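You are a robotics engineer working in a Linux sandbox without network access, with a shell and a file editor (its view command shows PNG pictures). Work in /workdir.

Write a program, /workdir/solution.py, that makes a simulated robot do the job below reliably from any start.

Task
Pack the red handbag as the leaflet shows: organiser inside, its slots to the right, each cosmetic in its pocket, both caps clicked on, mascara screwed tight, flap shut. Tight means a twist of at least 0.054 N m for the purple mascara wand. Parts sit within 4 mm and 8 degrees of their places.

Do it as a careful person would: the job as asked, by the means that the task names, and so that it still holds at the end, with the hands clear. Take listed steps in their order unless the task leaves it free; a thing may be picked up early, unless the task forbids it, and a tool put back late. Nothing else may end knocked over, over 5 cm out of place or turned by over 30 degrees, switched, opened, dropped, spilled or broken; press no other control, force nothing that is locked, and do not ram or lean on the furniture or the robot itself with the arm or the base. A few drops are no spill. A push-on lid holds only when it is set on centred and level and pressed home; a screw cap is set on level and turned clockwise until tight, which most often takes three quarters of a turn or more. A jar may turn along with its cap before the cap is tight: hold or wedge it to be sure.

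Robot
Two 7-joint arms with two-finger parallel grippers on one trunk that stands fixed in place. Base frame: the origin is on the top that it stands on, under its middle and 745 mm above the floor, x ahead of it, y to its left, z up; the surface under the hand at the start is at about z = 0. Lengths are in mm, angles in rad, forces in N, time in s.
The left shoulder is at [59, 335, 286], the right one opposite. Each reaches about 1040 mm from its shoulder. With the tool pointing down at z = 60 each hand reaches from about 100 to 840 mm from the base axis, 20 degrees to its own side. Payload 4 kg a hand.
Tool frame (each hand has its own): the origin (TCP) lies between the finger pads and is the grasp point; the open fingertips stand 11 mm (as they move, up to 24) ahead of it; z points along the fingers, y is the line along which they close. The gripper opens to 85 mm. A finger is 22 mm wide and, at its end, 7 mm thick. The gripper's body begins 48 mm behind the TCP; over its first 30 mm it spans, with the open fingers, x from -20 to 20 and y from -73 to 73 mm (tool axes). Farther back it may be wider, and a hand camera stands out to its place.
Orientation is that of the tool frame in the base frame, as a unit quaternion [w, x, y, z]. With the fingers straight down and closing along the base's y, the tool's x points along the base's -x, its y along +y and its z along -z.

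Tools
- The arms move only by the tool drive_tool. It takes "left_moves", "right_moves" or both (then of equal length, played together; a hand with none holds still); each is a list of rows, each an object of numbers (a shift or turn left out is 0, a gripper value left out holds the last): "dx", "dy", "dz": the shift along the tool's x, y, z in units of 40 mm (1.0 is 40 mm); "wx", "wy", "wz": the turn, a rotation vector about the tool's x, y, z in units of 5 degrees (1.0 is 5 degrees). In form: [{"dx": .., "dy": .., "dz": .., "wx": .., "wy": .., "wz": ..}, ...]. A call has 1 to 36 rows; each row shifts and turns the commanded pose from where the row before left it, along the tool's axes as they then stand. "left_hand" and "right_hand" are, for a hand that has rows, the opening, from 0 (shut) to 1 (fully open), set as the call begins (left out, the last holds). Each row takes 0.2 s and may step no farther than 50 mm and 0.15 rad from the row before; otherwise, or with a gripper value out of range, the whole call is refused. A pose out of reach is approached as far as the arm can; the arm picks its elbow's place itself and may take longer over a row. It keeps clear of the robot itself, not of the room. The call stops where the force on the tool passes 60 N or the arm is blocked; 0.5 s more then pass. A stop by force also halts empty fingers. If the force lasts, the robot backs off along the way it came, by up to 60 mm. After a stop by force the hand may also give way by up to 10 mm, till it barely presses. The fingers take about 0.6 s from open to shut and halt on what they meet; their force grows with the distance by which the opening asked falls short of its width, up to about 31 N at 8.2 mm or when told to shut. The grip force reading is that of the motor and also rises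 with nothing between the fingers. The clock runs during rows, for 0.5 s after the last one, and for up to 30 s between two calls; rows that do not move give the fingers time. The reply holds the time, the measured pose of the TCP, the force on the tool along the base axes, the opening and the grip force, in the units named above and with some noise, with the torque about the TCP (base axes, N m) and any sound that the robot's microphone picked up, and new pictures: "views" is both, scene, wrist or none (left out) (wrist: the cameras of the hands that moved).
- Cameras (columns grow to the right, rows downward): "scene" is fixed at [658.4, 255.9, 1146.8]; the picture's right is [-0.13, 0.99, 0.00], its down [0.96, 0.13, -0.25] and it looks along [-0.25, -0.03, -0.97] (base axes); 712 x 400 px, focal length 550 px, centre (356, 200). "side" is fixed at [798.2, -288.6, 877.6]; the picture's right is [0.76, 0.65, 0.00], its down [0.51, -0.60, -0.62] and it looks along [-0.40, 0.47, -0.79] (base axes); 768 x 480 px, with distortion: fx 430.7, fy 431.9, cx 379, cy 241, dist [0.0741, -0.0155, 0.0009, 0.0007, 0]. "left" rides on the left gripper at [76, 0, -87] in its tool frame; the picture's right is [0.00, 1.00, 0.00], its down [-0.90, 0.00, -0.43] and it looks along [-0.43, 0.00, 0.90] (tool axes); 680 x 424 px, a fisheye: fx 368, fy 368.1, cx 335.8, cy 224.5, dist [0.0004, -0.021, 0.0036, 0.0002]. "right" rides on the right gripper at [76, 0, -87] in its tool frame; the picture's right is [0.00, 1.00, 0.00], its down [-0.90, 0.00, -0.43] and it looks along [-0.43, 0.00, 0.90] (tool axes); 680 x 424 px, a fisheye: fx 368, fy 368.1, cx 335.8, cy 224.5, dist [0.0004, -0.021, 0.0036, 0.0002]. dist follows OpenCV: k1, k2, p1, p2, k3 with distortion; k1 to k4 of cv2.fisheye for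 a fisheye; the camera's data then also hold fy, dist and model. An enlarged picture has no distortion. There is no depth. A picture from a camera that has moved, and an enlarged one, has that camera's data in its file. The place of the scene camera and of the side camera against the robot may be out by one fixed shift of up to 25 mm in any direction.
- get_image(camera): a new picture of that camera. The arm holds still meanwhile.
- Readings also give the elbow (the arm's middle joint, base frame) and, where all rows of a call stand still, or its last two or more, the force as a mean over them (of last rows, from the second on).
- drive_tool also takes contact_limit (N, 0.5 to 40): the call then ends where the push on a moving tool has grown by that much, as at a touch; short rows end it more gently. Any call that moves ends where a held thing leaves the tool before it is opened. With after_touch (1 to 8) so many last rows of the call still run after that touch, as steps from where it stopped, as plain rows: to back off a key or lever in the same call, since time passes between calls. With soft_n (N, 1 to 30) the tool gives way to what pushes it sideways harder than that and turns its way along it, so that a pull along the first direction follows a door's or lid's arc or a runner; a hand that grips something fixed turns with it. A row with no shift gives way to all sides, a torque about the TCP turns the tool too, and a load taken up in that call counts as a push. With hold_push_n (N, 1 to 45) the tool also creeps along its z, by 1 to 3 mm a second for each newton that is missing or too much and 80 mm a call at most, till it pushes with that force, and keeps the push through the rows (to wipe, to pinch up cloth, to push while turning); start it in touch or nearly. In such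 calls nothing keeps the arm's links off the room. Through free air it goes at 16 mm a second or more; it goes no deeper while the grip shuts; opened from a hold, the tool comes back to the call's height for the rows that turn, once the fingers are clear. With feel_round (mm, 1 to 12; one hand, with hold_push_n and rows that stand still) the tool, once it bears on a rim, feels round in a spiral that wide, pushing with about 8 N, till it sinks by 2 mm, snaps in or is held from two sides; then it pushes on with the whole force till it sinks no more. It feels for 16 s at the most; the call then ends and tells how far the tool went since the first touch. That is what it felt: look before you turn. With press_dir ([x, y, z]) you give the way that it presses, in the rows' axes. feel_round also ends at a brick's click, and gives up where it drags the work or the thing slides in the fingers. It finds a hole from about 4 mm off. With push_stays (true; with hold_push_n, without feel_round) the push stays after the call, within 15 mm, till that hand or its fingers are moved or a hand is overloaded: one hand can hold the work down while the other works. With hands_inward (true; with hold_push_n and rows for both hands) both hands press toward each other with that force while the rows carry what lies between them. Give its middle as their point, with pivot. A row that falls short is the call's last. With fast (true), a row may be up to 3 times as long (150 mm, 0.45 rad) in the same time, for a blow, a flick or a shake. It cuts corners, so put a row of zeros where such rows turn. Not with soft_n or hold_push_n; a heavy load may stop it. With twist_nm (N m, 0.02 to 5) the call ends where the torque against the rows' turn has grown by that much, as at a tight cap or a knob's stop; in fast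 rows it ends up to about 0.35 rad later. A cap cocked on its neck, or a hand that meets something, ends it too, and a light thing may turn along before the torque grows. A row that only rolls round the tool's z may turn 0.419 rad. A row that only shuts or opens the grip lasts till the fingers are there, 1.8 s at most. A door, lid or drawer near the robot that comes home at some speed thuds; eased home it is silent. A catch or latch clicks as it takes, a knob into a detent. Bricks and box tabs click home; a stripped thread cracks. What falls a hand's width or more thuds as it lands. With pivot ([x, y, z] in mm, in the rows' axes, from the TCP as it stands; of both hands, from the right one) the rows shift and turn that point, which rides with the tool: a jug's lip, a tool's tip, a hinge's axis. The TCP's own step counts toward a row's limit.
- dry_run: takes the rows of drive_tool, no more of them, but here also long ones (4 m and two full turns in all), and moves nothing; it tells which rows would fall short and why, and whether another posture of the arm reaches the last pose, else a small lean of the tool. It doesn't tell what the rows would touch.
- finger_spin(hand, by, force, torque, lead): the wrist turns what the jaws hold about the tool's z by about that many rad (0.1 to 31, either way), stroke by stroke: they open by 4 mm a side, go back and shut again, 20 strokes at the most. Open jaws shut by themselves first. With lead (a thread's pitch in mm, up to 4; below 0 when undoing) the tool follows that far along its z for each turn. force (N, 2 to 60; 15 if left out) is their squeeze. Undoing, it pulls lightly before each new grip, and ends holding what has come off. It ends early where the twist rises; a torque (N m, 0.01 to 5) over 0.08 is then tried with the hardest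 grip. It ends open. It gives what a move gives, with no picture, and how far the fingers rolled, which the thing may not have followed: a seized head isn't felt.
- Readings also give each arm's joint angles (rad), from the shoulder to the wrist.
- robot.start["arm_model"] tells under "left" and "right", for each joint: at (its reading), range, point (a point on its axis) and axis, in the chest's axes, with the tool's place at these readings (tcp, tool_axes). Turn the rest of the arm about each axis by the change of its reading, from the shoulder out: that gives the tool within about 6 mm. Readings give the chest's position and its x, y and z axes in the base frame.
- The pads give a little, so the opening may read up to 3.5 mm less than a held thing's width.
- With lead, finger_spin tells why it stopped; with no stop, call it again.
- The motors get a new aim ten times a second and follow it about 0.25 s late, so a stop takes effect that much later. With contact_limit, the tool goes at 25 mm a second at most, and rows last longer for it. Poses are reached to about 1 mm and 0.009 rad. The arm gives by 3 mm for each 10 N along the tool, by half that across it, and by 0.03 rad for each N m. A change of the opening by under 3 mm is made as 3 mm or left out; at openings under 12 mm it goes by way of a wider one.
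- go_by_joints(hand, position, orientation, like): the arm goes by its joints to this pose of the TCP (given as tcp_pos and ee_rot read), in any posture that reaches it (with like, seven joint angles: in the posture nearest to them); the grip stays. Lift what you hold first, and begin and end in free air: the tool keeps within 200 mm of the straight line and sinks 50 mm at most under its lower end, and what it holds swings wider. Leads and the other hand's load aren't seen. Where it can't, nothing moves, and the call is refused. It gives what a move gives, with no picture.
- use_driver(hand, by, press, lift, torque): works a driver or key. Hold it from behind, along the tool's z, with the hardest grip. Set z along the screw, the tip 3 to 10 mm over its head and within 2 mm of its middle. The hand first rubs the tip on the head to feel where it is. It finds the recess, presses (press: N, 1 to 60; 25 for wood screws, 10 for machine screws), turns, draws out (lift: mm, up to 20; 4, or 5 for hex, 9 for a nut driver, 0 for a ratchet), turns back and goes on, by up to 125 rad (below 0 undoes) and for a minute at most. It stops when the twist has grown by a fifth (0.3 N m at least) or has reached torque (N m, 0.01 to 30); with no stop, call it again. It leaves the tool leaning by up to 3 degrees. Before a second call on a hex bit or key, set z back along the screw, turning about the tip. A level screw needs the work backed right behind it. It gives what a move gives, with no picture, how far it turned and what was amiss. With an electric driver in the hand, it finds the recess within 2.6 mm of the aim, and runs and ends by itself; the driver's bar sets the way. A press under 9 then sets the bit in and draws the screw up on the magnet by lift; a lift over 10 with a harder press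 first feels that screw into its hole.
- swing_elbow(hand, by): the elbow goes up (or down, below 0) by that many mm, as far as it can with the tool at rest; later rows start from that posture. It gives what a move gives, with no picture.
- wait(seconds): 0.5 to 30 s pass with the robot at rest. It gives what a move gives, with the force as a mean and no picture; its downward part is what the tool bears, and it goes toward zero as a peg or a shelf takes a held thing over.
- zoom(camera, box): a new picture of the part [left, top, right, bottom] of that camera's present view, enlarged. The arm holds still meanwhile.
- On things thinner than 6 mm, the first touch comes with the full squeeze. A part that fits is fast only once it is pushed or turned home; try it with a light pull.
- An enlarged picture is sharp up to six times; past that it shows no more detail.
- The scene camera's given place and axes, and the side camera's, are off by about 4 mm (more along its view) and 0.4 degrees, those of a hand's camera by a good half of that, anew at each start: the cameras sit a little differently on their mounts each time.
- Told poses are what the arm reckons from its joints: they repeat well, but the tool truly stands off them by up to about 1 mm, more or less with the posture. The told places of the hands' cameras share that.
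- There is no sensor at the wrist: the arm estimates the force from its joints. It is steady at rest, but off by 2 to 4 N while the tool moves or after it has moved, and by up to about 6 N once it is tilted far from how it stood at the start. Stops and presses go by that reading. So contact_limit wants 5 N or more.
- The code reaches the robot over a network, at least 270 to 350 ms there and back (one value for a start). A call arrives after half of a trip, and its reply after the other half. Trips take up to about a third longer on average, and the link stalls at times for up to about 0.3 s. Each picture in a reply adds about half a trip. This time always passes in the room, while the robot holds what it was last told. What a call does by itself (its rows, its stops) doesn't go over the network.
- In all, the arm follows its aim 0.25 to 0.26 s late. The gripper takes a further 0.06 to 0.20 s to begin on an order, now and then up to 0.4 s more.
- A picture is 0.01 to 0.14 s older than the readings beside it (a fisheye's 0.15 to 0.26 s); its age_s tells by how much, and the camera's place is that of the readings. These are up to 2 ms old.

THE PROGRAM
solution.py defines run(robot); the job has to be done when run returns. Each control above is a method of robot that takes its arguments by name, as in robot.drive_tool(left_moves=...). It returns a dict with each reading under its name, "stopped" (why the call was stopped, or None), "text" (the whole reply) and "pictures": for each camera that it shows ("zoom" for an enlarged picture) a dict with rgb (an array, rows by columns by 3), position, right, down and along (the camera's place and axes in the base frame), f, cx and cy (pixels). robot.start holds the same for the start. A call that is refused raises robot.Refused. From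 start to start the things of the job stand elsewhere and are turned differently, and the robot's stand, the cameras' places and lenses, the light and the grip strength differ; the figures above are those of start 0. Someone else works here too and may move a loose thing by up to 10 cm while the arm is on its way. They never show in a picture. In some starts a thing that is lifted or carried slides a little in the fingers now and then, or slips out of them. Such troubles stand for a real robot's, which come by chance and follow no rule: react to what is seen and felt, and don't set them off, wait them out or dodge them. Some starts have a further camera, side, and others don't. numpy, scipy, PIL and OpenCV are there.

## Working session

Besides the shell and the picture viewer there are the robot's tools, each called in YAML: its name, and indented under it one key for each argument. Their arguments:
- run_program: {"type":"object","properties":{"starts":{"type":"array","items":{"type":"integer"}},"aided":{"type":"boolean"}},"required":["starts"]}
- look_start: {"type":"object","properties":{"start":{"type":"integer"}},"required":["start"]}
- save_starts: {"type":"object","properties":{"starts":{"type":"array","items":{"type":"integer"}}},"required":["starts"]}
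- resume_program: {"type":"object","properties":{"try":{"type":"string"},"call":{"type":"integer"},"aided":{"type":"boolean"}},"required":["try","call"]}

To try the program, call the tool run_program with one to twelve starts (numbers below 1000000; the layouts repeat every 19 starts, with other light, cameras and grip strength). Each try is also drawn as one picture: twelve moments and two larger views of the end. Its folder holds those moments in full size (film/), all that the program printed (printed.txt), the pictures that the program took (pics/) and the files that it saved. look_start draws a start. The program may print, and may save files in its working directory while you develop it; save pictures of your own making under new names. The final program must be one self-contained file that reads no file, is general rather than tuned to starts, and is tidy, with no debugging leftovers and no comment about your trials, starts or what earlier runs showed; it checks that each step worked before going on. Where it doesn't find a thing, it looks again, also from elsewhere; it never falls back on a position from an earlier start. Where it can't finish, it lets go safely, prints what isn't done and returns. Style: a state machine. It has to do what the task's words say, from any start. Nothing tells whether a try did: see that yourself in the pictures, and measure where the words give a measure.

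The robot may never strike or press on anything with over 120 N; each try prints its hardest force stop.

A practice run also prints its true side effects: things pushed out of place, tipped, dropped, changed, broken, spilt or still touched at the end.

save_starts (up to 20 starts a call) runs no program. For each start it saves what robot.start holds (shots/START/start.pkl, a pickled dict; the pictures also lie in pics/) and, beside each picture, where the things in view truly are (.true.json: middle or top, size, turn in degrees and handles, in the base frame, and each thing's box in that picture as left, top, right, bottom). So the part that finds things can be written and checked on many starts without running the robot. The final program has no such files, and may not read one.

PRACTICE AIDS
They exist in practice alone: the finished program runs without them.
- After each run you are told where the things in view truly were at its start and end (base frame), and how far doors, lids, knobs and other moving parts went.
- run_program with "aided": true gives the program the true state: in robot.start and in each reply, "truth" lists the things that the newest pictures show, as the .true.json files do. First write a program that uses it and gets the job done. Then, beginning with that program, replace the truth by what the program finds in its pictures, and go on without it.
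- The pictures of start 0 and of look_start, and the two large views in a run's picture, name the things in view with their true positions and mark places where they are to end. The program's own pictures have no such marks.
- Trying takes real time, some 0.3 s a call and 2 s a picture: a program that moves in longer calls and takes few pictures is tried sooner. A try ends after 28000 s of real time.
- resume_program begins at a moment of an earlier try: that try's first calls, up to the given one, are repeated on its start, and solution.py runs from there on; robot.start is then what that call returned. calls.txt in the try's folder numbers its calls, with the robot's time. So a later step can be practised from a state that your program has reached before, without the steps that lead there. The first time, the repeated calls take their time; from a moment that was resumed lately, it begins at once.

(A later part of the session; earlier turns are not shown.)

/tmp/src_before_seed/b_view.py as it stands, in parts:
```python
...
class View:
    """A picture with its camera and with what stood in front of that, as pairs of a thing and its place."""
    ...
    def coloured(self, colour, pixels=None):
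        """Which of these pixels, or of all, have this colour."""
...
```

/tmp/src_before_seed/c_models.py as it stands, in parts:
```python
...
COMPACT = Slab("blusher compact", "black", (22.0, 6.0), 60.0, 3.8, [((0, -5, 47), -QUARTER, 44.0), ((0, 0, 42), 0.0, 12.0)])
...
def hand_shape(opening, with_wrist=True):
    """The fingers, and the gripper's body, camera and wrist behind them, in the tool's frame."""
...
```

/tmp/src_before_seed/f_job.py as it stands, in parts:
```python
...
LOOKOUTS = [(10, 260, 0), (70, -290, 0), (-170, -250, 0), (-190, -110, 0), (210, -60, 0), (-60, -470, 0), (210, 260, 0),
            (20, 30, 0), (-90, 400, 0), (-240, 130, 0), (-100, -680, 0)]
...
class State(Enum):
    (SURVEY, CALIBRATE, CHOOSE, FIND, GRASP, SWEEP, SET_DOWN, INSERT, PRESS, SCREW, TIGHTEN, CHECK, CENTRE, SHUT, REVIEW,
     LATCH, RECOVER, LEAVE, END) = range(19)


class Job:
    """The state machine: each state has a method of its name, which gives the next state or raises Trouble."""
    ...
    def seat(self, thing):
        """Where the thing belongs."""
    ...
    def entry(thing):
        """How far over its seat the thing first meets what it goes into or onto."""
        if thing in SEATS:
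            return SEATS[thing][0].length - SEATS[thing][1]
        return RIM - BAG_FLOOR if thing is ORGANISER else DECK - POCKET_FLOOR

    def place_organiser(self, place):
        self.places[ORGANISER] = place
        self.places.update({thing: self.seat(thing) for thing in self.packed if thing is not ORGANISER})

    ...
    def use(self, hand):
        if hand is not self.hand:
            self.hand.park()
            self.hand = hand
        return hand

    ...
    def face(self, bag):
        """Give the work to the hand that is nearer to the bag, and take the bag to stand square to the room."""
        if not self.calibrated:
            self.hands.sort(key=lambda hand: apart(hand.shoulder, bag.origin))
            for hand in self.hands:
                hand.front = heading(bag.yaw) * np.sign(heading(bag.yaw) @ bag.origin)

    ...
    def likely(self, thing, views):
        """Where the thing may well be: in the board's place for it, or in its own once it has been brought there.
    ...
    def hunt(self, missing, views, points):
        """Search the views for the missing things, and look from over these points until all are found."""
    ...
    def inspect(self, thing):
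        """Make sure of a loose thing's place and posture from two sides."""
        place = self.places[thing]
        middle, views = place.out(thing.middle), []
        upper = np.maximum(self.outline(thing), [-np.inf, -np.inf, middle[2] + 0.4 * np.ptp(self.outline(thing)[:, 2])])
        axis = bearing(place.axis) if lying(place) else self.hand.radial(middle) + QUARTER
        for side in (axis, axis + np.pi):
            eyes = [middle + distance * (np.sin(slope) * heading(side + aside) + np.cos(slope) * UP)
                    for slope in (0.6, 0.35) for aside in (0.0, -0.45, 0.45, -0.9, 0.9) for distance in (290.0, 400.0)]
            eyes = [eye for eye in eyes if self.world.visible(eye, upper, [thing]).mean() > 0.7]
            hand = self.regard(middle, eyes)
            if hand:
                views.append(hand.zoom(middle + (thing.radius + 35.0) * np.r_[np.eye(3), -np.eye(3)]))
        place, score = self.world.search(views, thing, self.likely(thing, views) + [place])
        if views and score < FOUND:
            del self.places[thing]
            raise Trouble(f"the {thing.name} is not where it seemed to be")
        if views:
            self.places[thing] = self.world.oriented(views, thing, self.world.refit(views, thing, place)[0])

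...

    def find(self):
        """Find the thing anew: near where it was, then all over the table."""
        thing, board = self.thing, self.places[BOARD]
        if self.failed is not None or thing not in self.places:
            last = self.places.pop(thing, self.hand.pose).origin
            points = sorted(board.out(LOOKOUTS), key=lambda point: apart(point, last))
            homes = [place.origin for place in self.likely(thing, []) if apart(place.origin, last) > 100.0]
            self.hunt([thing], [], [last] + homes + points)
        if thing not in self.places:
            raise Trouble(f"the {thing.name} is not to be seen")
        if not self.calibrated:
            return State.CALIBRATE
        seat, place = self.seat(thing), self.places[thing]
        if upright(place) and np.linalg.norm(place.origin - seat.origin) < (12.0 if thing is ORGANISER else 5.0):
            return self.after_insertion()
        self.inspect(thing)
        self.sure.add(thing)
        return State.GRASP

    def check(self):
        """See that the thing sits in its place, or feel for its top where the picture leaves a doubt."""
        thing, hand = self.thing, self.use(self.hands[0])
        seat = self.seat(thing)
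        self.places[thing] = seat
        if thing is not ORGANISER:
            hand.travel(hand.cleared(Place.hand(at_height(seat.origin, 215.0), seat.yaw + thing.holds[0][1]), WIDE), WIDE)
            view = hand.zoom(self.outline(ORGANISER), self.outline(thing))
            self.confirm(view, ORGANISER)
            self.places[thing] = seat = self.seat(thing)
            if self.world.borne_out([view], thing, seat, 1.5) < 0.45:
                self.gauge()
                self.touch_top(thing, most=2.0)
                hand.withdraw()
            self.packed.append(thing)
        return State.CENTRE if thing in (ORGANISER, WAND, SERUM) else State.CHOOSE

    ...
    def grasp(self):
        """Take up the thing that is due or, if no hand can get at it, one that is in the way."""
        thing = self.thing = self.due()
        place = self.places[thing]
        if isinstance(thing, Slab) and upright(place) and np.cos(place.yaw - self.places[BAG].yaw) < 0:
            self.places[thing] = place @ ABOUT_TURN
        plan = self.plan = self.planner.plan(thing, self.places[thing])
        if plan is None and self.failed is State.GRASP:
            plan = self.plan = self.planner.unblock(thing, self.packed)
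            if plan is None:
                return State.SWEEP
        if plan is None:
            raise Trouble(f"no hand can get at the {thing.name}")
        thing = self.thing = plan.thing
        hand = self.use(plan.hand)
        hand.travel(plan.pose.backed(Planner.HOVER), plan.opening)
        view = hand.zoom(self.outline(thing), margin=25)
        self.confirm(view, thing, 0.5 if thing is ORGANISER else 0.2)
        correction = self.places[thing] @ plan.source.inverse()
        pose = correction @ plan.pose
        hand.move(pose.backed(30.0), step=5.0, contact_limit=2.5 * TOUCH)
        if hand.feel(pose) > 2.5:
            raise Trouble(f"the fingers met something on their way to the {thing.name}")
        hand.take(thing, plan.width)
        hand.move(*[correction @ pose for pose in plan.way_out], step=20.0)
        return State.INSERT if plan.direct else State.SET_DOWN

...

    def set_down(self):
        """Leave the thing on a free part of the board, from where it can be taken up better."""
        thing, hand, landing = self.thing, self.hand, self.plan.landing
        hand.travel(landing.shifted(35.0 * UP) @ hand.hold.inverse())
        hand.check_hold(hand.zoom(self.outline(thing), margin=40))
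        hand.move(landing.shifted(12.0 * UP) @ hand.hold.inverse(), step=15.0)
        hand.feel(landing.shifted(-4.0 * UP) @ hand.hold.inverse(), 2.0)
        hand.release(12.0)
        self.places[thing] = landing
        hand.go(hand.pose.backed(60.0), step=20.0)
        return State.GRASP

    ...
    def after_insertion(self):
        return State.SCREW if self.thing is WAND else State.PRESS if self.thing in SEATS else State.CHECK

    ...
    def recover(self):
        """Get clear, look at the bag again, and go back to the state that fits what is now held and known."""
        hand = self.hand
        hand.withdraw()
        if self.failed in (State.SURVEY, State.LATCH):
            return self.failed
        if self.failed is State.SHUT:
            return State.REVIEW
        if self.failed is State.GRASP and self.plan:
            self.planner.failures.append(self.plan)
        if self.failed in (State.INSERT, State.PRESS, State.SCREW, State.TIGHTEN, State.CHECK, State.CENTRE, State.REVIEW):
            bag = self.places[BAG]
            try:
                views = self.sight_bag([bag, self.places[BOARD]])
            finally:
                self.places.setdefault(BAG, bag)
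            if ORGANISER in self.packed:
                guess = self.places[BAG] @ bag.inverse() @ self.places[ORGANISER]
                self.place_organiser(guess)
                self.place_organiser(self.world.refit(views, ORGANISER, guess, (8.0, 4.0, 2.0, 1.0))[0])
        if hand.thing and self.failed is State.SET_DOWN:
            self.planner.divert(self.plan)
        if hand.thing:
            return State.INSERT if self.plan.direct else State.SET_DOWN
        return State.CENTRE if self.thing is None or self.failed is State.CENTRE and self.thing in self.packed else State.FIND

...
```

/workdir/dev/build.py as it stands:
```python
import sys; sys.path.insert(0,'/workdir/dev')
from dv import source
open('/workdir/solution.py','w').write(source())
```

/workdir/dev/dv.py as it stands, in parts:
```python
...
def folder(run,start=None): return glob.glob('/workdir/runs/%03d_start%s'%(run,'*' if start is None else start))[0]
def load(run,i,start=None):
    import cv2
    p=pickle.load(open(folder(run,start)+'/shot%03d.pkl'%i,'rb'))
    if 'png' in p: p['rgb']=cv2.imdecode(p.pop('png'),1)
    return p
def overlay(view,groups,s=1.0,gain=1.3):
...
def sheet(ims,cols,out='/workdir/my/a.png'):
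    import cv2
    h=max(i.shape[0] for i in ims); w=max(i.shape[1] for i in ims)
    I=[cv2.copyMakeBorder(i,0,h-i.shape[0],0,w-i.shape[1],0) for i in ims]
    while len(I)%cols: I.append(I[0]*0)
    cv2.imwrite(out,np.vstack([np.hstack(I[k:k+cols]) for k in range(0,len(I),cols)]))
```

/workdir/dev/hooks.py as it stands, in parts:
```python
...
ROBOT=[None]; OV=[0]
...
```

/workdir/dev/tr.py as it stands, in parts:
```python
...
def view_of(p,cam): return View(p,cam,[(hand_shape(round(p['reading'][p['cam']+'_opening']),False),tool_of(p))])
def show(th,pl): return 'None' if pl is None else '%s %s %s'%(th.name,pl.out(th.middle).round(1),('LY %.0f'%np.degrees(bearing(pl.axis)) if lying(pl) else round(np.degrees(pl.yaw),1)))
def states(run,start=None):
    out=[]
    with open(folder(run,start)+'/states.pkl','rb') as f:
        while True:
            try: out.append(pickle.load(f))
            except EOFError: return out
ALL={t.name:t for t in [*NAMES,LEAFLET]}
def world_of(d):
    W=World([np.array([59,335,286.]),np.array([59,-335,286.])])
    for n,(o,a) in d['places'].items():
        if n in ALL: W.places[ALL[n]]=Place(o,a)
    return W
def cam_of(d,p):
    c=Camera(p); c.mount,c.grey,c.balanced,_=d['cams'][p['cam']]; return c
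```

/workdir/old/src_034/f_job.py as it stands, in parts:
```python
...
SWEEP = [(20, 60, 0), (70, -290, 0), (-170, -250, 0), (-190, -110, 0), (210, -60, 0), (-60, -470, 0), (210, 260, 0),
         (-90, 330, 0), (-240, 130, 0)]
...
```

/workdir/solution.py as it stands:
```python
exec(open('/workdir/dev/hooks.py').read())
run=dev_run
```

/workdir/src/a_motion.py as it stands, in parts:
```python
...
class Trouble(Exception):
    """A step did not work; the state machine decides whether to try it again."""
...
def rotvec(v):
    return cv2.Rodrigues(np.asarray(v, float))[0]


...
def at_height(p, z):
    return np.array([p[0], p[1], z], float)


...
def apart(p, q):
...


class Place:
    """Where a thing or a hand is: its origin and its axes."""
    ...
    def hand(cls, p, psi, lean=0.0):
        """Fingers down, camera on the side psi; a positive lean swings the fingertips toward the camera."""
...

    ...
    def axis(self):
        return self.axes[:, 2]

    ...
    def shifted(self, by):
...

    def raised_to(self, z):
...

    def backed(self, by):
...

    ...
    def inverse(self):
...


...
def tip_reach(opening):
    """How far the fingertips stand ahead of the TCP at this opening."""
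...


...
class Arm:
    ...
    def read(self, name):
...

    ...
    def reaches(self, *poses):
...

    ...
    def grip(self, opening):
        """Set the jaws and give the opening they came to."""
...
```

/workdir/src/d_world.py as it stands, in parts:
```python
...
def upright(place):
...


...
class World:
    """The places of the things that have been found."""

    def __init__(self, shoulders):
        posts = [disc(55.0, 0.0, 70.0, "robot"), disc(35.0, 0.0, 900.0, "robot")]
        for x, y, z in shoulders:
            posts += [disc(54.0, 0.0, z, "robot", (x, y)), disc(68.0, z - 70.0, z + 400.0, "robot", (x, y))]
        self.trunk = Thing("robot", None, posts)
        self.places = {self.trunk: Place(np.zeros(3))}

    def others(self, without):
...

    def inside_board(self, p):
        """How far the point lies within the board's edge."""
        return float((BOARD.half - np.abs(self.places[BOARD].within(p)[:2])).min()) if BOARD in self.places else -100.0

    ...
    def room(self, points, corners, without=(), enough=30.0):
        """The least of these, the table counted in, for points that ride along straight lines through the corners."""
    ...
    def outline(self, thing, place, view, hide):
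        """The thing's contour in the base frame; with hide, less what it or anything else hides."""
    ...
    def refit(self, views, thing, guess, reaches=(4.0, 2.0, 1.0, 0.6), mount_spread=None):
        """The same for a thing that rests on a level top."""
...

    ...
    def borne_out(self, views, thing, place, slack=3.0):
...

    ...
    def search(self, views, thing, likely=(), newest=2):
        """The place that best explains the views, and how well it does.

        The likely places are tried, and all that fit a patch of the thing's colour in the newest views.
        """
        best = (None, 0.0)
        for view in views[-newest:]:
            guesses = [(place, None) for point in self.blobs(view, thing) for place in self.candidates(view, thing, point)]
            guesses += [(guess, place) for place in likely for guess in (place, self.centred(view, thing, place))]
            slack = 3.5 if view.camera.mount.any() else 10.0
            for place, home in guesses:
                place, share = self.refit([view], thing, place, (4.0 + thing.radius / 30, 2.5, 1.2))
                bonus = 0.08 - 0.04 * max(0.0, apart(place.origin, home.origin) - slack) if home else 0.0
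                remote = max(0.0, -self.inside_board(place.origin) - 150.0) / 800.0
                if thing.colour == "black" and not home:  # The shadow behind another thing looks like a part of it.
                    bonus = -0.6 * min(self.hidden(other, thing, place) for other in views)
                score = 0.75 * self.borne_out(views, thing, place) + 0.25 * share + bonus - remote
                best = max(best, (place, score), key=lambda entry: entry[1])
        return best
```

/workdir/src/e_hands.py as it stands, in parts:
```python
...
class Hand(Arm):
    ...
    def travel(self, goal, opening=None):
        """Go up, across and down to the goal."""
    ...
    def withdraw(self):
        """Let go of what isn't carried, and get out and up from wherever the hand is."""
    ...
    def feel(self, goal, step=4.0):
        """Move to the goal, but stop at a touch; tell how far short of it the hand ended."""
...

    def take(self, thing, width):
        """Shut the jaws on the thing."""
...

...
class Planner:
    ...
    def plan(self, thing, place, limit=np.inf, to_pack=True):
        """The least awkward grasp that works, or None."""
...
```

run_program:
  starts: [236]
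  aided: true

```text
start 236: the program ran to its end; ended at 790 s after 386 calls; force stops 0; side effects: none; picture: runs/077_start236/film.png
truly, at the start (base frame, mm): red handbag middle [343.0, 310.0, 80.0], turned 86.0 degrees; beige organiser middle [221.0, 59.0, 72.0], turned 86.0 degrees; gold lipstick middle [336.0, -21.0, 46.0], turned 86.0 degrees; purple mascara middle [340.0, 49.0, 41.0], turned 86.0 degrees; teal perfume spray middle [345.0, 119.0, 50.0], turned 86.0 degrees; orange serum bottle middle [417.0, 505.0, 69.0], turned 86.0 degrees; pink highlighter carton middle [308.0, 533.0, 46.0], turned 86.0 degrees; black blusher compact middle [314.0, 612.0, 40.0], turned 86.0 degrees; gold lipstick cap middle [415.0, -26.0, 31.0], turned 86.0 degrees; purple mascara wand middle [420.0, 44.0, 70.0], turned 86.0 degrees; teal perfume cap middle [425.0, 114.0, 35.0], turned 86.0 degrees; steel wand stand middle [420.0, 44.0, 49.0], turned 86.0 degrees; red handbag flap middle [233.0, 317.0, 163.0], turned to 172.0 degrees (shut 0.0, open 172.0); white work board middle [333.0, 310.0, 11.0], turned 86.0 degrees
truly, at the end (base frame, mm): red handbag middle [343.0, 310.0, 80.0], turned 86.0 degrees; beige organiser middle [343.0, 311.0, 78.0], turned 86.0 degrees; gold lipstick middle [337.0, 215.0, 71.0], turned 121.0 degrees; purple mascara middle [339.0, 248.0, 66.0], turned -171.0 degrees; teal perfume spray middle [341.0, 279.0, 75.0], turned 86.0 degrees; orange serum bottle middle [346.0, 344.0, 82.0], turned 86.0 degrees; pink highlighter carton middle [348.0, 379.0, 71.0], turned 86.0 degrees; black blusher compact middle [351.0, 411.0, 65.0], turned 86.0 degrees; gold lipstick cap middle [337.0, 215.0, 90.0],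 turned 101.0 degrees; purple mascara wand middle [339.0, 248.0, 91.0], turned 175.0 degrees; teal perfume cap middle [341.0, 279.0, 108.0], turned 86.0 degrees; red handbag flap middle [364.0, 308.0, 126.0], turned to -0.0 degrees (shut 0.0, open 172.0); handbag leaflet middle [-21.0, 662.0, 133.0], turned 91.0 degrees
truly, parts that move: red handbag flap turns from 0 (shut) to 172 (open) degrees: 172 at the start, -0 to 172 on the way, -0 at the end
grasp: the organiser slipped out of the fingers
The handbag is packed and shut.
```

```bash
cd /workdir; python3 dev/build.py; cat > /tmp/o236.py <<'E'
exec(open('/workdir/dev/tr.py').read())
import json,time
F='/workdir/runs/076_start236/pics/'
class R: start=pickle.load(open(folder(77)+'/start.pkl','rb'))
J=Job(R); W=J.world; h=J.hands[0]
d=[x for x in states(77) if x['thing']=='blusher compact' and x['state']=='grasp'][0]
for n,(o,a) in d['places'].items():
    if n in ALL: W.places[ALL[n]]=Place(o,a)
h.camera.mount,h.camera.grey,h.camera.balanced,_=d['cams']['left']
J.packed=[ALL[n] for n in d['packed']]; J.calibrated=True; J.thing=COMPACT; J.delivered=True; J.troubles=1
POSE=[None]
def V(name,pose=None,op=85):
    j=json.load(open(F+name+'.json')); j['rgb']=cv2.imread(F+name+'.png')[...,::-1].copy()
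    if pose is None and 'left' in name:
        pose=Place(j['position'],np.transpose([j[k] for k in CAMERA_AXES]))@h.lens.inverse()
    return View(j,h.camera,[(hand_shape(op,False),pose)] if pose else [])
v=V('301_zoom')
for th in (BAG,ORGANISER):
    W.places[th],sh=W.refit([v],th,W.places[th],(6.,3.,1.5,.7))
J.place_organiser(W.places[ORGANISER]); W.places.pop(COMPACT)
E
cat > /tmp/o1.py <<'E'
exec(open('/tmp/o236.py').read())
print(show(ORGANISER,W.places[ORGANISER]),show(COMPACT,J.seat(COMPACT)))
for n in ('315_left','317_left','325_left','327_left','330_left','361_left','364_left','366_left','374_left'):
    v=V(n); p,s=W.search([v],COMPACT,J.likely(COMPACT,[v]),1); print(n,v.eye.round(),show(COMPACT,p),round(s,2),'seat %.2f'%W.borne_out([v],COMPACT,J.seat(COMPACT)))
vs=[V('376_zoom'),V('378_zoom')]; print([v.eye.round() for v in vs])
L=J.likely(COMPACT,vs); print([(show(COMPACT,p),p.axis.round(2),round(W.borne_out(vs,COMPACT,p),2)) for p in L])
p,s=W.search(vs,COMPACT,L); print(show(COMPACT,p),p.axis.round(2),s)
ims=[cv2.resize(overlay(v,W.outline(COMPACT,L[-1],v,True),gain=1.8),(500,500)) for v in vs]+[overlay(V('317_left'),[],2.5,1.8)[150:650,350:850]]
sheet(ims,3)
E
python3 /tmp/o1.py
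```

```text
organiser [345.7 310.7  78. ] -4.0 blusher compact [352.7 411.5  65. ] -4.0
315_left [360. 349. 477.] blusher compact [307.3 506.5  52. ] 166.9 0.55 seat 0.32
317_left [351. 410. 437.] blusher compact [315.5 613.7  40. ] -4.0 0.78 seat 0.32
325_left [368. 536. 437.] blusher compact [309.3 516.5  52. ] -7.2 0.6 seat 0.12
327_left [350. 412. 438.] blusher compact [307.4 508.   52. ] 165.5 0.57 seat 0.33
330_left [360. 569. 437.] blusher compact [289.7 387.5  44. ] LY 52 0.51 seat 0.10
361_left [373. 535. 437.] blusher compact [315.2 612.9  40. ] -2.7 0.38 seat 0.15
364_left [351. 412. 438.] blusher compact [307.5 508.6  52. ] -13.5 0.62 seat 0.33
366_left [359. 570. 437.] blusher compact [315.4 611.9  40. ] -1.7 0.48 seat 0.12
374_left [365. 526. 438.] blusher compact [308.6 517.4  52. ] 175.1 0.57 seat 0.10
[array([212., 647., 289.]), array([403., 386., 289.])]
[('blusher compact [315.  613.6  40. ] -4.0', array([0., 0., 1.]), np.float64(0.59)), ('blusher compact [352.7 411.5  65. ] -4.0', array([0., 0., 1.]), np.float64(0.0)), ('blusher compact [322.9 617.4  40. ] -6.7', array([0.39, 0.19, 0.9 ]), np.float64(0.76)), ('blusher compact [352.5 407.5  89.7] -4.0', array([-0.01, -0.15,  0.99]), np.float64(0.0))]
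blusher compact [322.9 617.4  40. ] -6.7 [0.39 0.19 0.9 ] 0.6469856459330143
```

View /workdir/my/a.png

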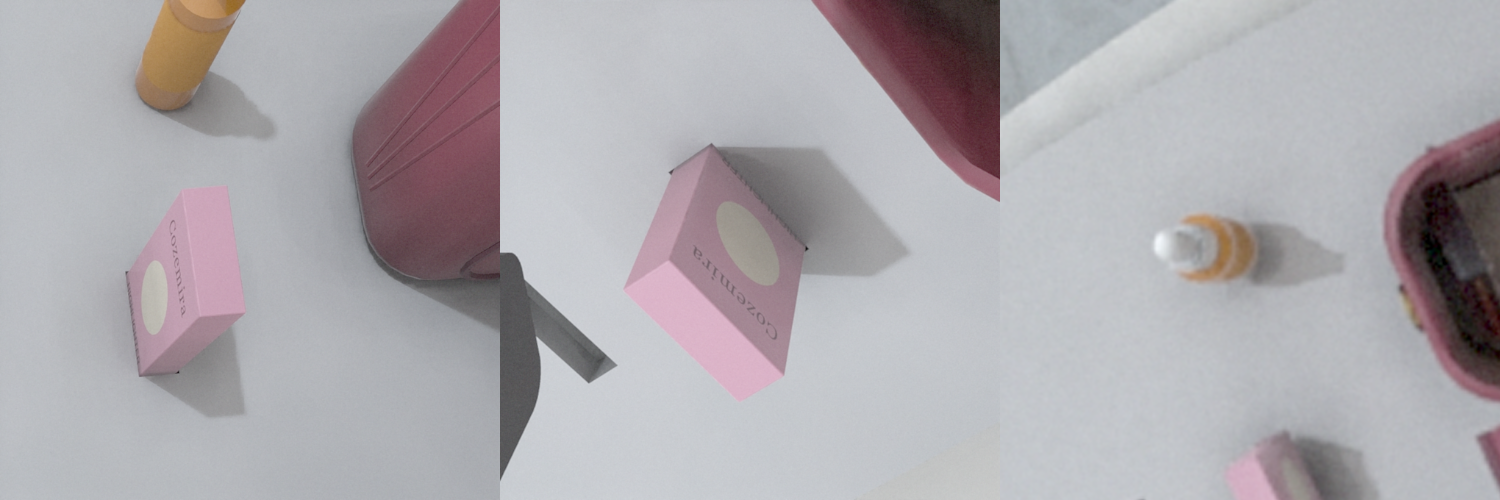

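```bash
cd /workdir; python3 - <<'E'
p='src/d_world.py'; s=open(p).read()
s=s.replace('''        self.places = {self.trunk: Place(np.zeros(3))}
''','''        self.places, self.phantoms = {self.trunk: Place(np.zeros(3))}, []
''')
s=s.replace('''    """The places of the things that have been found."""''','''    """The places of the things that have been found, and the phantoms: where a thing seemed to be, but was not."""''')
s=s.replace('''    def inside_board(self, p):''','''    def doubts(self, thing, place):
        """How often the thing has been looked for in vain at about this place."""
        return sum(other is thing and apart(spot.out(thing.middle), place.out(thing.middle)) < 25.0
                   for other, spot in self.phantoms)

    def inside_board(self, p):''')
s=s.replace('''                score = 0.75 * self.borne_out(views, thing, place) + 0.25 * share + bonus - remote
''','''                score = 0.75 * self.borne_out(views, thing, place) + 0.25 * share + bonus - remote
                score -= 0.25 * self.doubts(thing, place)
''')
s=s.replace('''                score -= 0.25 * self.doubts(thing, place)
                best = max(best, (place, score), key=lambda entry: entry[1])''','''                best = max(best, (place, score - 0.25 * self.doubts(thing, place)), key=lambda entry: entry[1])''')
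open(p,'w').write(s)
p='src/f_job.py'; s=open(p).read()
s=s.replace('''            del self.places[thing]
            raise Trouble(f"the {thing.name} is not where it seemed to be")''','''            self.world.phantoms.append((thing, self.places.pop(thing)))
            raise Trouble(f"the {thing.name} is not where it seemed to be")''')
old=s[s.index("    def find(self):"):s.index("    def check(self):")]
new='''    def find(self):
        """Find the thing anew: near where it was, then all over the table, and after a false find in its dark pocket."""
        thing, board = self.thing, self.places[BOARD]
        if self.failed is State.FIND and self.delivered and thing in POCKETS and not self.world.doubts(thing, self.seat(thing)):
            self.places[thing] = self.seat(thing).shifted(self.entry(thing) / 2 * UP)
        elif self.failed is not None or thing not in self.places:
            last = self.places.pop(thing, self.hand.pose).origin
            points = sorted(board.out(LOOKOUTS), key=lambda point: apart(point, last))
            homes = [place.origin for place in self.likely(thing, []) if apart(place.origin, last) > 100.0]
            self.hunt([thing], [], [last] + homes + points)
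        if thing not in self.places:
            raise Trouble(f"the {thing.name} is not to be seen")
        if not self.calibrated:
            return State.CALIBRATE
        if not self.seems_seated(thing):
            self.inspect(thing)
            self.sure.add(thing)
        return self.after_insertion() if self.seems_seated(thing) else State.GRASP

'''
s=s.replace(old,new)
s=s.replace('''    def place_organiser(self, place):''','''    def seems_seated(self, thing):
        place = self.places[thing]
        return upright(place) and np.linalg.norm(place.origin - self.seat(thing).origin) < (12.0 if thing is ORGANISER else 5.0)

    def place_organiser(self, place):''')
s=s.replace("            if self.world.borne_out([view], thing, seat, 1.5) < 0.45:","            if self.troubles and thing.colour == \"black\" or self.world.borne_out([view], thing, seat, 1.5) < 0.45:")
s=s.replace('''        hand.take(thing, plan.width)
''','''        hand.take(thing, plan.width)
        self.world.phantoms.clear()
''')
open(p,'w').write(s)
E
diff old/src_076/f_job.py src/f_job.py | grep -c '^[<>]'; grep -n "zoom\|get_image" runs/076_start236/calls.txt | tail -32 | head -4; N=$(grep "zoom\|get_image" runs/076_start236/calls.txt | tail -31 | head -1 | cut -d' ' -f1); sed -n "$N,$((N+12))p" runs/076_start236/calls.txt
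cat > /tmp/res236.py <<'E'
exec(open('/workdir/dev/hooks.py').read())
def run(robot):
    robot=ROBOT[0]=Log(robot); now=robot.start
    robot.start=pickle.load(open(folder(77)+'/start.pkl','rb'))
    J=Job(robot); W=J.world
    d=[x for x in states(77) if x['thing']=='blusher compact' and x['state']=='grasp'][0]
    for n,(o,a) in d['places'].items():
        if n in ALL: W.places[ALL[n]]=Place(o,a)
    for h in J.hands:
        h.camera.mount,h.camera.grey,h.camera.balanced,h.parked=d['cams'][h.side]; h.reading=now
    robot.last=now
    J.packed=[ALL[n] for n in d['packed']]; J.sure={ALL[n] for n in d['sure']}; J.calibrated=True; J.face(W.places[BAG])
    J.thing=COMPACT; J.delivered=True; J.troubles=1; J.failed=State.INSERT
    W.places[COMPACT]=J.seat(COMPACT).shifted(110*UP)
    J.survey=lambda: State.RECOVER
    try: J.run()
    except Exception: print(traceback.format_exc()[-900:])
E
cp /tmp/res236.py solution.py
```

```text
25
259:259 532.9 s zoom
263:263 542.9 s zoom
272:272 561.4 s get_image
274:274 563.8 s get_image
263 542.9 s zoom
264 545.8 s drive_tool
265 548.5 s drive_tool
266 550.4 s drive_tool
267 552.9 s drive_tool
268 554.2 s drive_tool
269 556.6 s drive_tool
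270 558.0 s drive_tool
271 560.9 s drive_tool
272 561.4 s get_image
273 563.5 s drive_tool
274 563.8 s get_image
275 568.3 s drive_tool
```

resume_program:
  try: "076_start236"
  call: 270

```text
start 236: the program ran to its end; ended at 884 s after 95 calls; force stops 0; side effects: none; picture: runs/078_start236/film.png
truly, at the start (base frame, mm): red handbag middle [343.0, 310.0, 80.0], turned 86.0 degrees; beige organiser middle [221.0, 59.0, 72.0], turned 86.0 degrees; gold lipstick middle [336.0, -21.0, 46.0], turned 86.0 degrees; purple mascara middle [340.0, 49.0, 41.0], turned 86.0 degrees; teal perfume spray middle [345.0, 119.0, 50.0], turned 86.0 degrees; orange serum bottle middle [417.0, 505.0, 69.0], turned 86.0 degrees; pink highlighter carton middle [308.0, 533.0, 46.0], turned 86.0 degrees; black blusher compact middle [314.0, 612.0, 40.0], turned 86.0 degrees; gold lipstick cap middle [415.0, -26.0, 31.0], turned 86.0 degrees; purple mascara wand middle [420.0, 44.0, 70.0], turned 86.0 degrees; teal perfume cap middle [425.0, 114.0, 35.0], turned 86.0 degrees; steel wand stand middle [420.0, 44.0, 49.0], turned 86.0 degrees; red handbag flap middle [233.0, 317.0, 163.0], turned to 172.0 degrees (shut 0.0, open 172.0); white work board middle [333.0, 310.0, 11.0], turned 86.0 degrees
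truly, at the end (base frame, mm): red handbag middle [344.0, 310.0, 80.0], turned 86.0 degrees; beige organiser middle [345.0, 311.0, 78.0], turned 86.0 degrees; gold lipstick middle [338.0, 215.0, 71.0], turned 121.0 degrees; purple mascara middle [341.0, 247.0, 66.0], turned 129.0 degrees; teal perfume spray middle [343.0, 279.0, 75.0], turned 86.0 degrees; orange serum bottle middle [417.0, 505.0, 69.0], turned 86.0 degrees; pink highlighter carton middle [308.0, 533.0, 46.0], turned 86.0 degrees; black blusher compact middle [357.0, 411.0, 82.0], turned 86.0 degrees; gold lipstick cap middle [338.0, 215.0, 90.0], turned 101.0 degrees; purple mascara wand middle [341.0, 247.0, 91.0], turned 132.0 degrees; teal perfume cap middle [343.0, 279.0, 109.0], turned 87.0 degrees; red handbag flap middle [234.0, 317.0, 163.0], turned to 172.0 degrees (shut 0.0, open 172.0); handbag leaflet middle [-21.0, 662.0, 133.0], turned 91.0 degrees
truly, parts that move: red handbag flap turns from 0 (shut) to 172 (open) degrees: 172 at the start, 172 to 172 on the way, 172 at the end
grasp: the blusher compact is no longer where it was
find: the blusher compact is not where it seemed to be
find: the blusher compact is not where it seemed to be
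find: the blusher compact is not to be seen
grasp: no hand can get at the blusher compact
sweep: the blusher compact can't be pushed into the open
find: the blusher compact is not where it seemed to be
Not done: blusher compact, highlighter carton, serum, flap.
```

```bash
cd /workdir; grep -v "^ #" runs/078_start236/log.txt | cut -c1-190 | head -90
```

```text
== RECOVER blusher compact call 0 t 558.0
    search handbag -> handbag [294.3 312.9 120.6] -4.0 0.98  (0.5s)
    refit organiser [345.3 310.5  78. ] -4.0 share 0.75 moved [1.3 0.7 0. ]  ov000 (0.0s)
== FIND blusher compact call 3 t 563.7
    search blusher compact -> blusher compact [306.9 509.8  52. ] -14.7 0.58  (1.2s)
    ELBOW sim [ 99. 475. 679.] [ 1.72 -0.36  3.51  2.09 -0.73  1.09  2.42] real [0.988, -0.382, 2.576, 2.115, -0.454, 0.869, 2.1]
    search blusher compact -> blusher compact [322.9 617.4  40. ] -6.7 0.56  (2.1s)
    refit blusher compact [322.9 617.4  40. ] -6.7 share 0.00 moved [0. 0. 0.]  ov001 (0.0s)
== GRASP blusher compact call 10 t 576.5
    plan blusher compact left cost 0.24 direct True tcp [338. 620.  76.] psi -97 axis [-0.39 -0.19 -0.9 ] open 58 out 1 landing None (0.1s)
    refit blusher compact [324.2 616.5  40. ] -5.0 share 0.12 moved [ 1.5 -1.2  0. ]  ov002 (0.1s)
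!! TROUBLE the blusher compact is no longer where it was
== RECOVER blusher compact call 13 t 584.7
== FIND blusher compact call 14 t 587.2
    search blusher compact -> blusher compact [315.7 611.6  40. ] -4.4 0.82  (0.7s)
    search blusher compact -> blusher compact [319.9 620.7  40.2] -6.3 0.38  (1.4s)
!! TROUBLE the blusher compact is not where it seemed to be
== RECOVER blusher compact call 25 t 604.1
== FIND blusher compact call 25 t 604.1
    search blusher compact -> blusher compact [350.1 408.3  89.4] -4.4 0.26  (2.9s)
!! TROUBLE the blusher compact is not where it seemed to be
== RECOVER blusher compact call 30 t 613.4
== FIND blusher compact call 30 t 613.4
    search blusher compact -> blusher compact [407.4  56.2  52. ] 135.9 0.44  (1.2s)
    search blusher compact -> blusher compact [316.7 611.5  40. ] -4.0 0.29  (0.7s)
    search blusher compact -> blusher compact [315.  605.6  41.4] -4.3 0.26  (2.0s)
    search blusher compact -> blusher compact [308.9 506.8  52. ] 144.5 0.37  (1.9s)
    search blusher compact -> blusher compact [481.2  10.8  22. ] LY 86 0.22  (2.1s)
    search blusher compact -> blusher compact [309.6 178.7  52. ] -8.7 0.33  (3.4s)
    search blusher compact -> blusher compact [314.8 602.4  38.1] -0.9 0.17  (3.3s)
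    search blusher compact -> blusher compact [ 52.9 282.1  30. ] -16.9 0.45  (3.6s)
    search blusher compact -> blusher compact [362.1 444.2  44. ] LY 173 0.15  (3.1s)
    search blusher compact -> blusher compact [154.  142.3  22. ] LY 87 0.50  (3.7s)
    search blusher compact -> blusher compact [291.6 511.3  44. ] LY -2 0.29  (4.9s)
    search blusher compact -> blusher compact [314.4 613.7  40. ] -3.6 0.15  (1.9s)
    search blusher compact -> blusher compact [290.5 -78.   22. ] LY 176 0.40  (6.0s)
    search blusher compact -> blusher compact [420.7 -19.   52. ] 46.5 0.28  (2.7s)
!! TROUBLE the blusher compact is not to be seen
== RECOVER blusher compact call 63 t 760.5
== FIND blusher compact call 63 t 760.5
    search blusher compact -> blusher compact [ 221.  -444.5    6. ] LY -14 0.05  (0.7s)
    search blusher compact -> blusher compact [289.3 388.6  44. ] LY 52 0.58  (2.1s)
    search blusher compact -> None 0.00  (0.0s)
== GRASP blusher compact call 67 t 778.2
    plan none (0.1s)
!! TROUBLE no hand can get at the blusher compact
== RECOVER blusher compact call 67 t 778.2
== FIND blusher compact call 67 t 778.2
    search blusher compact -> blusher compact [302.4 505.5  52. ] 11.1 0.46  (1.4s)
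    search blusher compact -> blusher compact [292.3 391.6  44. ] LY 53 0.59  (2.1s)
    search blusher compact -> None 0.00  (0.0s)
== GRASP blusher compact call 74 t 795.5
    plan none (0.1s)
== SWEEP blusher compact call 74 t 795.5
!! TROUBLE the blusher compact can't be pushed into the open
== RECOVER blusher compact call 74 t 795.5
== FIND blusher compact call 74 t 795.5
    search blusher compact -> blusher compact [300.6 504.6  52. ] 19.9 0.42  (1.6s)
    search blusher compact -> blusher compact [292.8 392.   52. ] 52.0 0.52  (2.3s)
    search blusher compact -> blusher compact [306.  503.8  52. ] 165.7 0.36  (2.0s)
    search blusher compact -> blusher compact [292.1 511.2  44. ] LY -3 0.35  (1.7s)
    search blusher compact -> blusher compact [318.5 170.7  44. ] LY 7 0.43  (3.7s)
    search blusher compact -> blusher compact [291.  386.4  52. ] 61.7 0.43  (3.2s)
    search blusher compact -> blusher compact [481.1   9.8  22. ] LY 85 0.56  (2.9s)
    search blusher compact -> blusher compact [480.1   9.4  22. ] LY 86 0.29  (4.1s)
!! TROUBLE the blusher compact is not where it seemed to be
== LEAVE blusher compact call 94 t 870.8
```

```bash
cd /workdir; python3 dev/build.py; grep " shot " runs/078_start236/log.txt | head -12 | tr '\n' ';'; grep -n "COLOURS" -A12 src/b_view.py | head -50; cat > /tmp/o2.py <<'E'
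exec(open('/workdir/dev/tr.py').read())
d=[x for x in states(78) if x['call']==25 and x['state']=='find'][0]
W=world_of(d)
ps=[load(78,i) for i in range(12)]
for i,p in enumerate(ps): print(i,np.round(p['position']),p['rgb'].shape)
idx=[8,9]
vs=[view_of(ps[i],cam_of(d,ps[i])) for i in idx]
O=W.places[ORGANISER]; seat=O@Place([0,101.,POCKET_FLOOR]); mouth=seat.shifted(28*UP)
true=Place([0,0,0],seat.axes@rotvec([0,.22,0])); true=true.shifted(np.array([357,411,82.])-true.out(COMPACT.middle))
W.places.pop(COMPACT,None)
print('true',W.borne_out(vs,COMPACT,true),[W.borne_out([v],COMPACT,true) for v in vs],W.refit(vs,COMPACT,true)[1])
ims=[]
for v in vs:
    ims.append(cv2.resize(overlay(v,W.outline(COMPACT,true,v,True),gain=1.8),(450,450)))
    ims.append(cv2.resize(v.coloured('black').astype(np.uint8)[...,None].repeat(3,2)*255,(450,450)))
sheet(ims,4)
E
python3 /tmp/o2.py
```

```text
 #3 shot 0 left ; #5 shot 1 left ; #7 shot 2 left ; #10 shot 3 left ; #13 shot 4 left ; #17 shot 5 left ; #21 shot 6 left ; #25 shot 7 left ; #28 shot 8 left ; #30 shot 9 left ; #32 shot 10 left ; #34 shot 11 left ;6:COLOURS = {"red": (350, 18, 0.28, 1.0, 0.06, 1.3), "pink": (343, 16, 0.16, 0.42, 0.55, 3.0),
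7-           "gold": (44, 11.5, 0.32, 1.0, 0.25, 3.0), "orange": (26.5, 9, 0.42, 1.0, 0.3, 3.0),
8-           "beige": (22, 11, 0.14, 0.38, 0.3, 3.0), "teal": (178, 22, 0.22, 1.0, 0.15, 3.0),
9-           "purple": (266, 20, 0.2, 1.0, 0.1, 3.0), "black": (0, 180, 0.0, 0.25, 0.0, 0.56)}
10-LOOKALIKES = {"pink": "red", "black": "red", "red": "pink", "orange": "gold", "gold": "orange"}
11-# By how much each colour exceeds its surroundings in red, green and blue.
12-SENSES = {"gold": [0.5, 0.3, -0.8], "red": [0.9, -0.7, -0.2], "purple": [0.2, -0.8, 0.6], "teal": [-0.9, 0.5, 0.4],
13-          "orange": [0.8, 0.0, -0.8], "pink": [0.8, -0.8, 0.0], "black": [-0.33, -0.33, -0.33]}
14-
15-
16-class Camera:
17-    """What is learnt about a camera: its shift and turn away from where it is told to be, and its grey."""
18-
--
85:        middle, stray, pale, strong, dark, bright = COLOURS[colour]
86-        mask = (np.abs((hue - middle + 180) % 360 - 180) <= stray) & (pale <= saturation) & (saturation <= strong)
87-        mask &= (dark <= value) & (value <= bright)
88-        return mask if pixels is None else mask[:, 0]
89-
90-    def edges(self, points, tangents, outward, reach, colour):
91-        """Search across each model edge, reach mm either way, for the best step from outside to this colour.
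92-
93-        With no colour, any step will do.
94-        Gives the pixels found, the normals, mm per pixel and the height of each step.
95-        """
96-        pixels = self.project(points)
97-        along = unit(self.project(points + 0.2 * tangents) - pixels)
0 [360. 350. 480.] (424, 680, 3)
1 [352. 411. 440.] (424, 680, 3)
2 [214. 643. 294.] (680, 680, 3)
3 [403. 376. 294.] (680, 680, 3)
4 [399. 576. 234.] (680, 680, 3)
5 [312. 612. 440.] (424, 680, 3)
6 [197. 724. 279.] (680, 680, 3)
7 [437. 499. 279.] (680, 680, 3)
8 [327. 509. 350.] (680, 680, 3)
9 [394. 252. 318.] (680, 680, 3)
10 [429. 282. 441.] (424, 680, 3)
11 [316. 613. 441.] (424, 680, 3)
true 0.1189710610932476 [np.float64(0.1124031007751938), np.float64(0.12362637362637363)] 0.0
```

View /workdir/my/a.png

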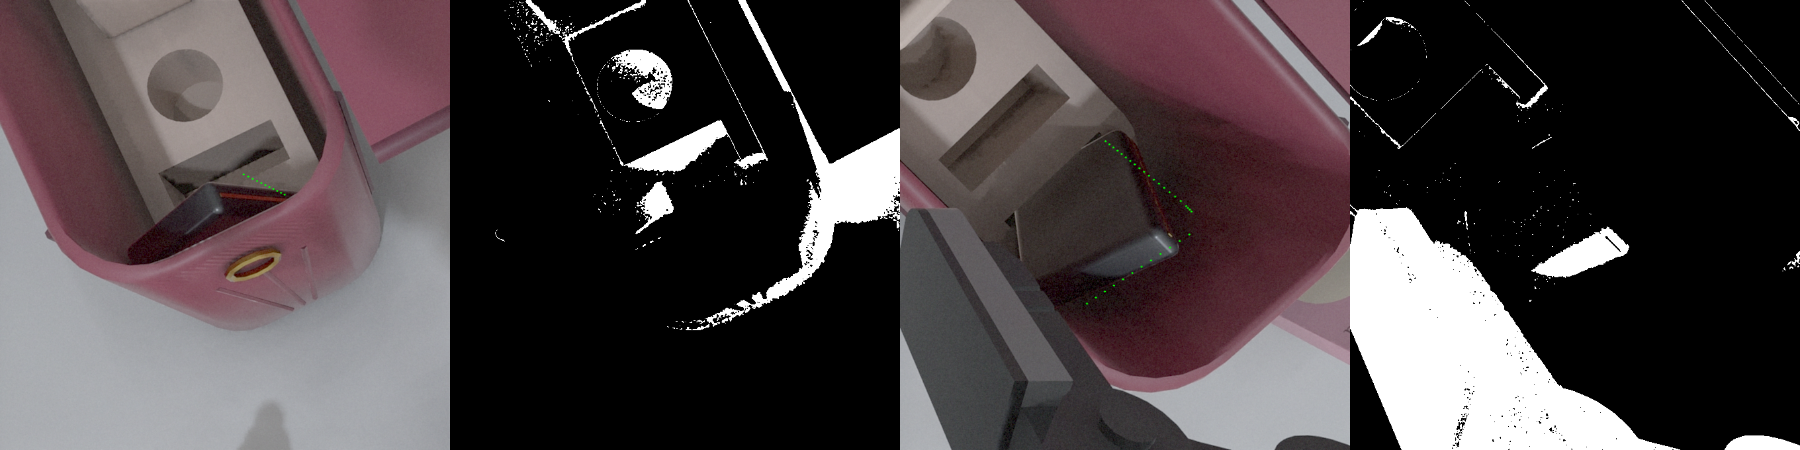

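```bash
cd /workdir; python3 - <<'E'
p='src/f_job.py'; s=open(p).read()
old=s[s.index("    def find(self):"):s.index("    def check(self):")]
new='''    def find(self):
        """Find the thing anew: near where it was, then all over the table."""
        thing, board = self.thing, self.places[BOARD]
        if self.failed is State.FIND and self.delivered and isinstance(thing, Slab):
            if not self.world.doubts(thing, self.seat(thing)):
                return State.FISH
        if self.failed is not None or thing not in self.places:
            last = self.places.pop(thing, self.hand.pose).origin
            points = sorted(board.out(LOOKOUTS), key=lambda point: apart(point, last))
            homes = [place.origin for place in self.likely(thing, []) if apart(place.origin, last) > 100.0]
            self.hunt([thing], [], [last] + homes + points)
        if thing not in self.places:
            raise Trouble(f"the {thing.name} is not to be seen")
        if not self.calibrated:
            return State.CALIBRATE
        seat, place = self.seat(thing), self.places[thing]
        if upright(place) and np.linalg.norm(place.origin - seat.origin) < (12.0 if thing is ORGANISER else 5.0):
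            return self.after_insertion()
        self.inspect(thing)
        self.sure.add(thing)
        return State.GRASP

'''
s=s.replace(old,new)
s=s[:s.index("    def seems_seated")]+s[s.index("    def place_organiser"):]
s=s.replace('''    def set_down(self):''','''    def fish(self):
        """Feel in its pocket for a flat thing that can't be seen; if it is caught in the mouth, take it by its faces."""
        thing, hand, seat = self.thing, self.use(self.hands[0]), self.seat(self.thing)
        self.world.phantoms.append((thing, seat))
        width = 2 * thing.half[1]
        pose = Place.hand(at_height(seat.origin, 99.0 + tip_reach(width)), seat.yaw)
        hand.travel(pose.raised_to(CRUISE + 45.0), width + 12.0)
        if hand.feel(pose) > 2.5:
            raise Trouble(f"the fingers met something over the pocket of the {thing.name}")
        if hand.grip(0.0) < 2.0:
            hand.withdraw()
            return State.CHECK
        self.places[thing] = seat.shifted(10.0 * UP)
        hand.take(thing, width)
        return State.LAY_ASIDE

    def lay_aside(self):
        """Leave what has been fished out on the board, where it can be seen."""
        for step in (self.hand.withdraw, self.carry_aside, self.hand.put_down, self.hand.withdraw):
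            step()
        return State.FIND

    def set_down(self):''')
s=s.replace('''    (SURVEY, CALIBRATE, CHOOSE, FIND, GRASP, SWEEP, SET_DOWN, INSERT, PRESS, SCREW, TIGHTEN, CHECK, CENTRE, SHUT, REVIEW,
     LATCH, RECOVER, LEAVE, END) = range(19)''','''    (SURVEY, CALIBRATE, CHOOSE, FIND, GRASP, SWEEP, FISH, LAY_ASIDE, SET_DOWN, INSERT, PRESS, SCREW, TIGHTEN, CHECK, CENTRE,
     SHUT, REVIEW, LATCH, RECOVER, LEAVE, END) = range(21)''')
s=s.replace("        if self.failed in (State.SURVEY, State.LATCH):","        if self.failed in (State.SURVEY, State.LATCH) or hand.thing and self.failed is State.LAY_ASIDE:")
open(p,'w').write(s)
E
cat > /tmp/o3.py <<'E'
exec(open('/tmp/o236.py').read())
for th in (COMPACT,CARTON):
    seat=J.seat(th); w=2*th.half[1]
    for z in (99,103):
        pose=Place.hand(at_height(seat.origin,z+tip_reach(w)),seat.yaw)
        print(th.name,z,[round(W.room(hand_shape(round(o)).skin,[pose,pose.raised_to(195)],[th]),1) for o in (0,w,w+12)],h.reaches(pose))
    W.places[th]=seat
print(RIM)
E
python3 /tmp/o3.py; sed -i 's/J.troubles=1; J.failed=State.INSERT/J.troubles=2; J.failed=State.FIND/' /tmp/res236.py; cp /tmp/res236.py solution.py
```

```text
blusher compact 99 [1.8, -0.1, -1.4] True
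blusher compact 103 [5.8, -0.1, -1.4] True
highlighter carton 99 [13.7, 11.2, 5.2] True
highlighter carton 103 [17.7, 11.2, 6.8] True
137.0
```

```bash
cd /workdir; grep -n "def hand_shape" -B3 -A26 src/c_models.py; sed -n '/^class Bag/,/def outline/p' src/c_models.py; cat > /tmp/o3.py <<'E'
exec(open('/tmp/o236.py').read())
th=COMPACT; seat=J.seat(th); w=12
for z in (99,104,108):
  for tilt in (0,.05,.1,.15):
    pose=Place(at_height(seat.origin,z),seat.axes@rotvec([tilt,0,0]))@Place.hand([0,0,tip_reach(w)],0.)
    print(z,tilt,pose.origin.round(),[round(W.room(hand_shape(round(o)).skin,[pose,pose.shifted(70*UP)],[th]),1) for o in (0,w,w+8,w+12)],[round(W.room(hand_shape(round(o)).skin,[pose,pose.backed(70)],[th]),1) for o in (0,w,w+8,w+12)])
E
python3 /tmp/o3.py
```

```text
191-
192-
193-@lru_cache(maxsize=None)
194:def hand_shape(opening, with_wrist=True):
195-    """The fingers, and the gripper's body, camera and wrist behind them, in the tool's frame."""
196-    tip, half, solids = tip_reach(opening), opening / 2, []
197-    for side in (-1, 1):
198-        for wide, inner, outer, near, far in ((11, half, half + 7, 0, 6.5), (11, half, half + 13.3, 6.5, 40),
199-                                              (14, half, half + 32, 40, 52), (16, half / 2, half + 44, 52, 72)):
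200-            solids.append(Solid((wide, (outer - inner) / 2), tip - far, tip - near, colour="robot",
201-                                at=(0, side * (inner + outer) / 2)))
202-    if with_wrist:
203-        solids += [Solid((21, 67 + opening / 12), -90, -47), disc(43, -170, -84), disc(51, -360, -166),
204-                   Solid((17, 24), -134, -78, at=(-45, 0)), Solid((25, 26), -124, -75, at=(81, 0)),
205-                   Solid((27, 50), -179, -120, at=(63, 0))]
206-    return Thing("hand", None, solids)
207-
208-
209-ORGANISER, BAG, SHUT_BAG = Organiser(), Bag(FLAP_OPEN), Bag(0.0)
class Bag(Thing):
    """The hollow bag, with its flap turned open by this angle."""

    def __init__(self, flap):
        hinge = Place(HINGE, rotvec([0, -flap, 0]))
        super().__init__("handbag", "red", [Solid((44.8, 123.6), BOARD_TOP, RIM, 28.0, "red"),
                                            Solid((FLAP_LONG / 2, 127.0), -2.5, 2.5, 0.0, "red", (FLAP_LONG / 2, 0), hinge),
                                            Solid((2.5, 127.0), -FLAP_LIP, 0.0, 0.0, "red", (FLAP_LONG - 2.5, 0), hinge)])
        self.inside = Solid((41.8, 120.6), BAG_FLOOR, 2000.0, 25.0)
        self.rim = oblong([0, 0, RIM - 0.7], 44.8, 123.6, 28.0, (36, 16))

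    def distance(self, q):
        shell = np.maximum(self.solids[0].distance(q), -self.inside.distance(q))
        return np.min([shell] + [solid.distance(q) for solid in self.solids[1:]], 0)

    def entries(self, eye, rays):
        found, (enters, leaves) = super().entries(eye, rays), self.inside.crossing(eye, rays)
        found[0] = np.where((enters <= found[0]) & (found[0] < leaves), leaves, found[0])
        return found

    def outline(self, eye):
99 0 [353. 412. 123.] [1.8, -0.1, -1.2, -1.4] [1.8, -0.1, -1.2, -1.4]
99 0.05 [353. 410. 123.] [2.7, 0.2, -0.9, -1.4] [2.7, 0.2, -0.9, -1.4]
99 0.1 [353. 409. 123.] [3.7, 0.6, -1.5, -1.3] [3.7, 0.6, -1.5, -1.3]
99 0.15 [352. 408. 123.] [4.5, 1.1, -1.2, -1.5] [4.5, 1.1, -1.2, -1.5]
104 0 [353. 412. 128.] [5.9, -0.1, -1.2, -1.4] [5.9, -0.1, -1.2, -1.4]
104 0.05 [353. 410. 128.] [6.2, 0.2, -0.9, -1.3] [6.2, 0.2, -0.9, -1.3]
104 0.1 [353. 409. 128.] [6.6, 0.6, -1.5, -1.3] [6.6, 0.6, -1.5, -1.3]
104 0.15 [352. 408. 128.] [7.0, 1.1, -1.2, -1.5] [7.0, 1.1, -1.2, -1.5]
108 0 [353. 412. 132.] [5.9, -0.1, -1.2, -1.4] [5.9, -0.1, -1.2, -1.4]
108 0.05 [353. 410. 132.] [6.2, 0.2, -0.9, -1.1] [6.2, 0.2, -0.9, -1.1]
108 0.1 [353. 409. 132.] [6.6, 0.6, -1.5, -1.3] [6.6, 0.6, -1.5, -1.3]
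108 0.15 [352. 408. 132.] [7.0, 1.1, -1.2, -1.5] [7.0, 1.1, -1.2, -1.5]
```

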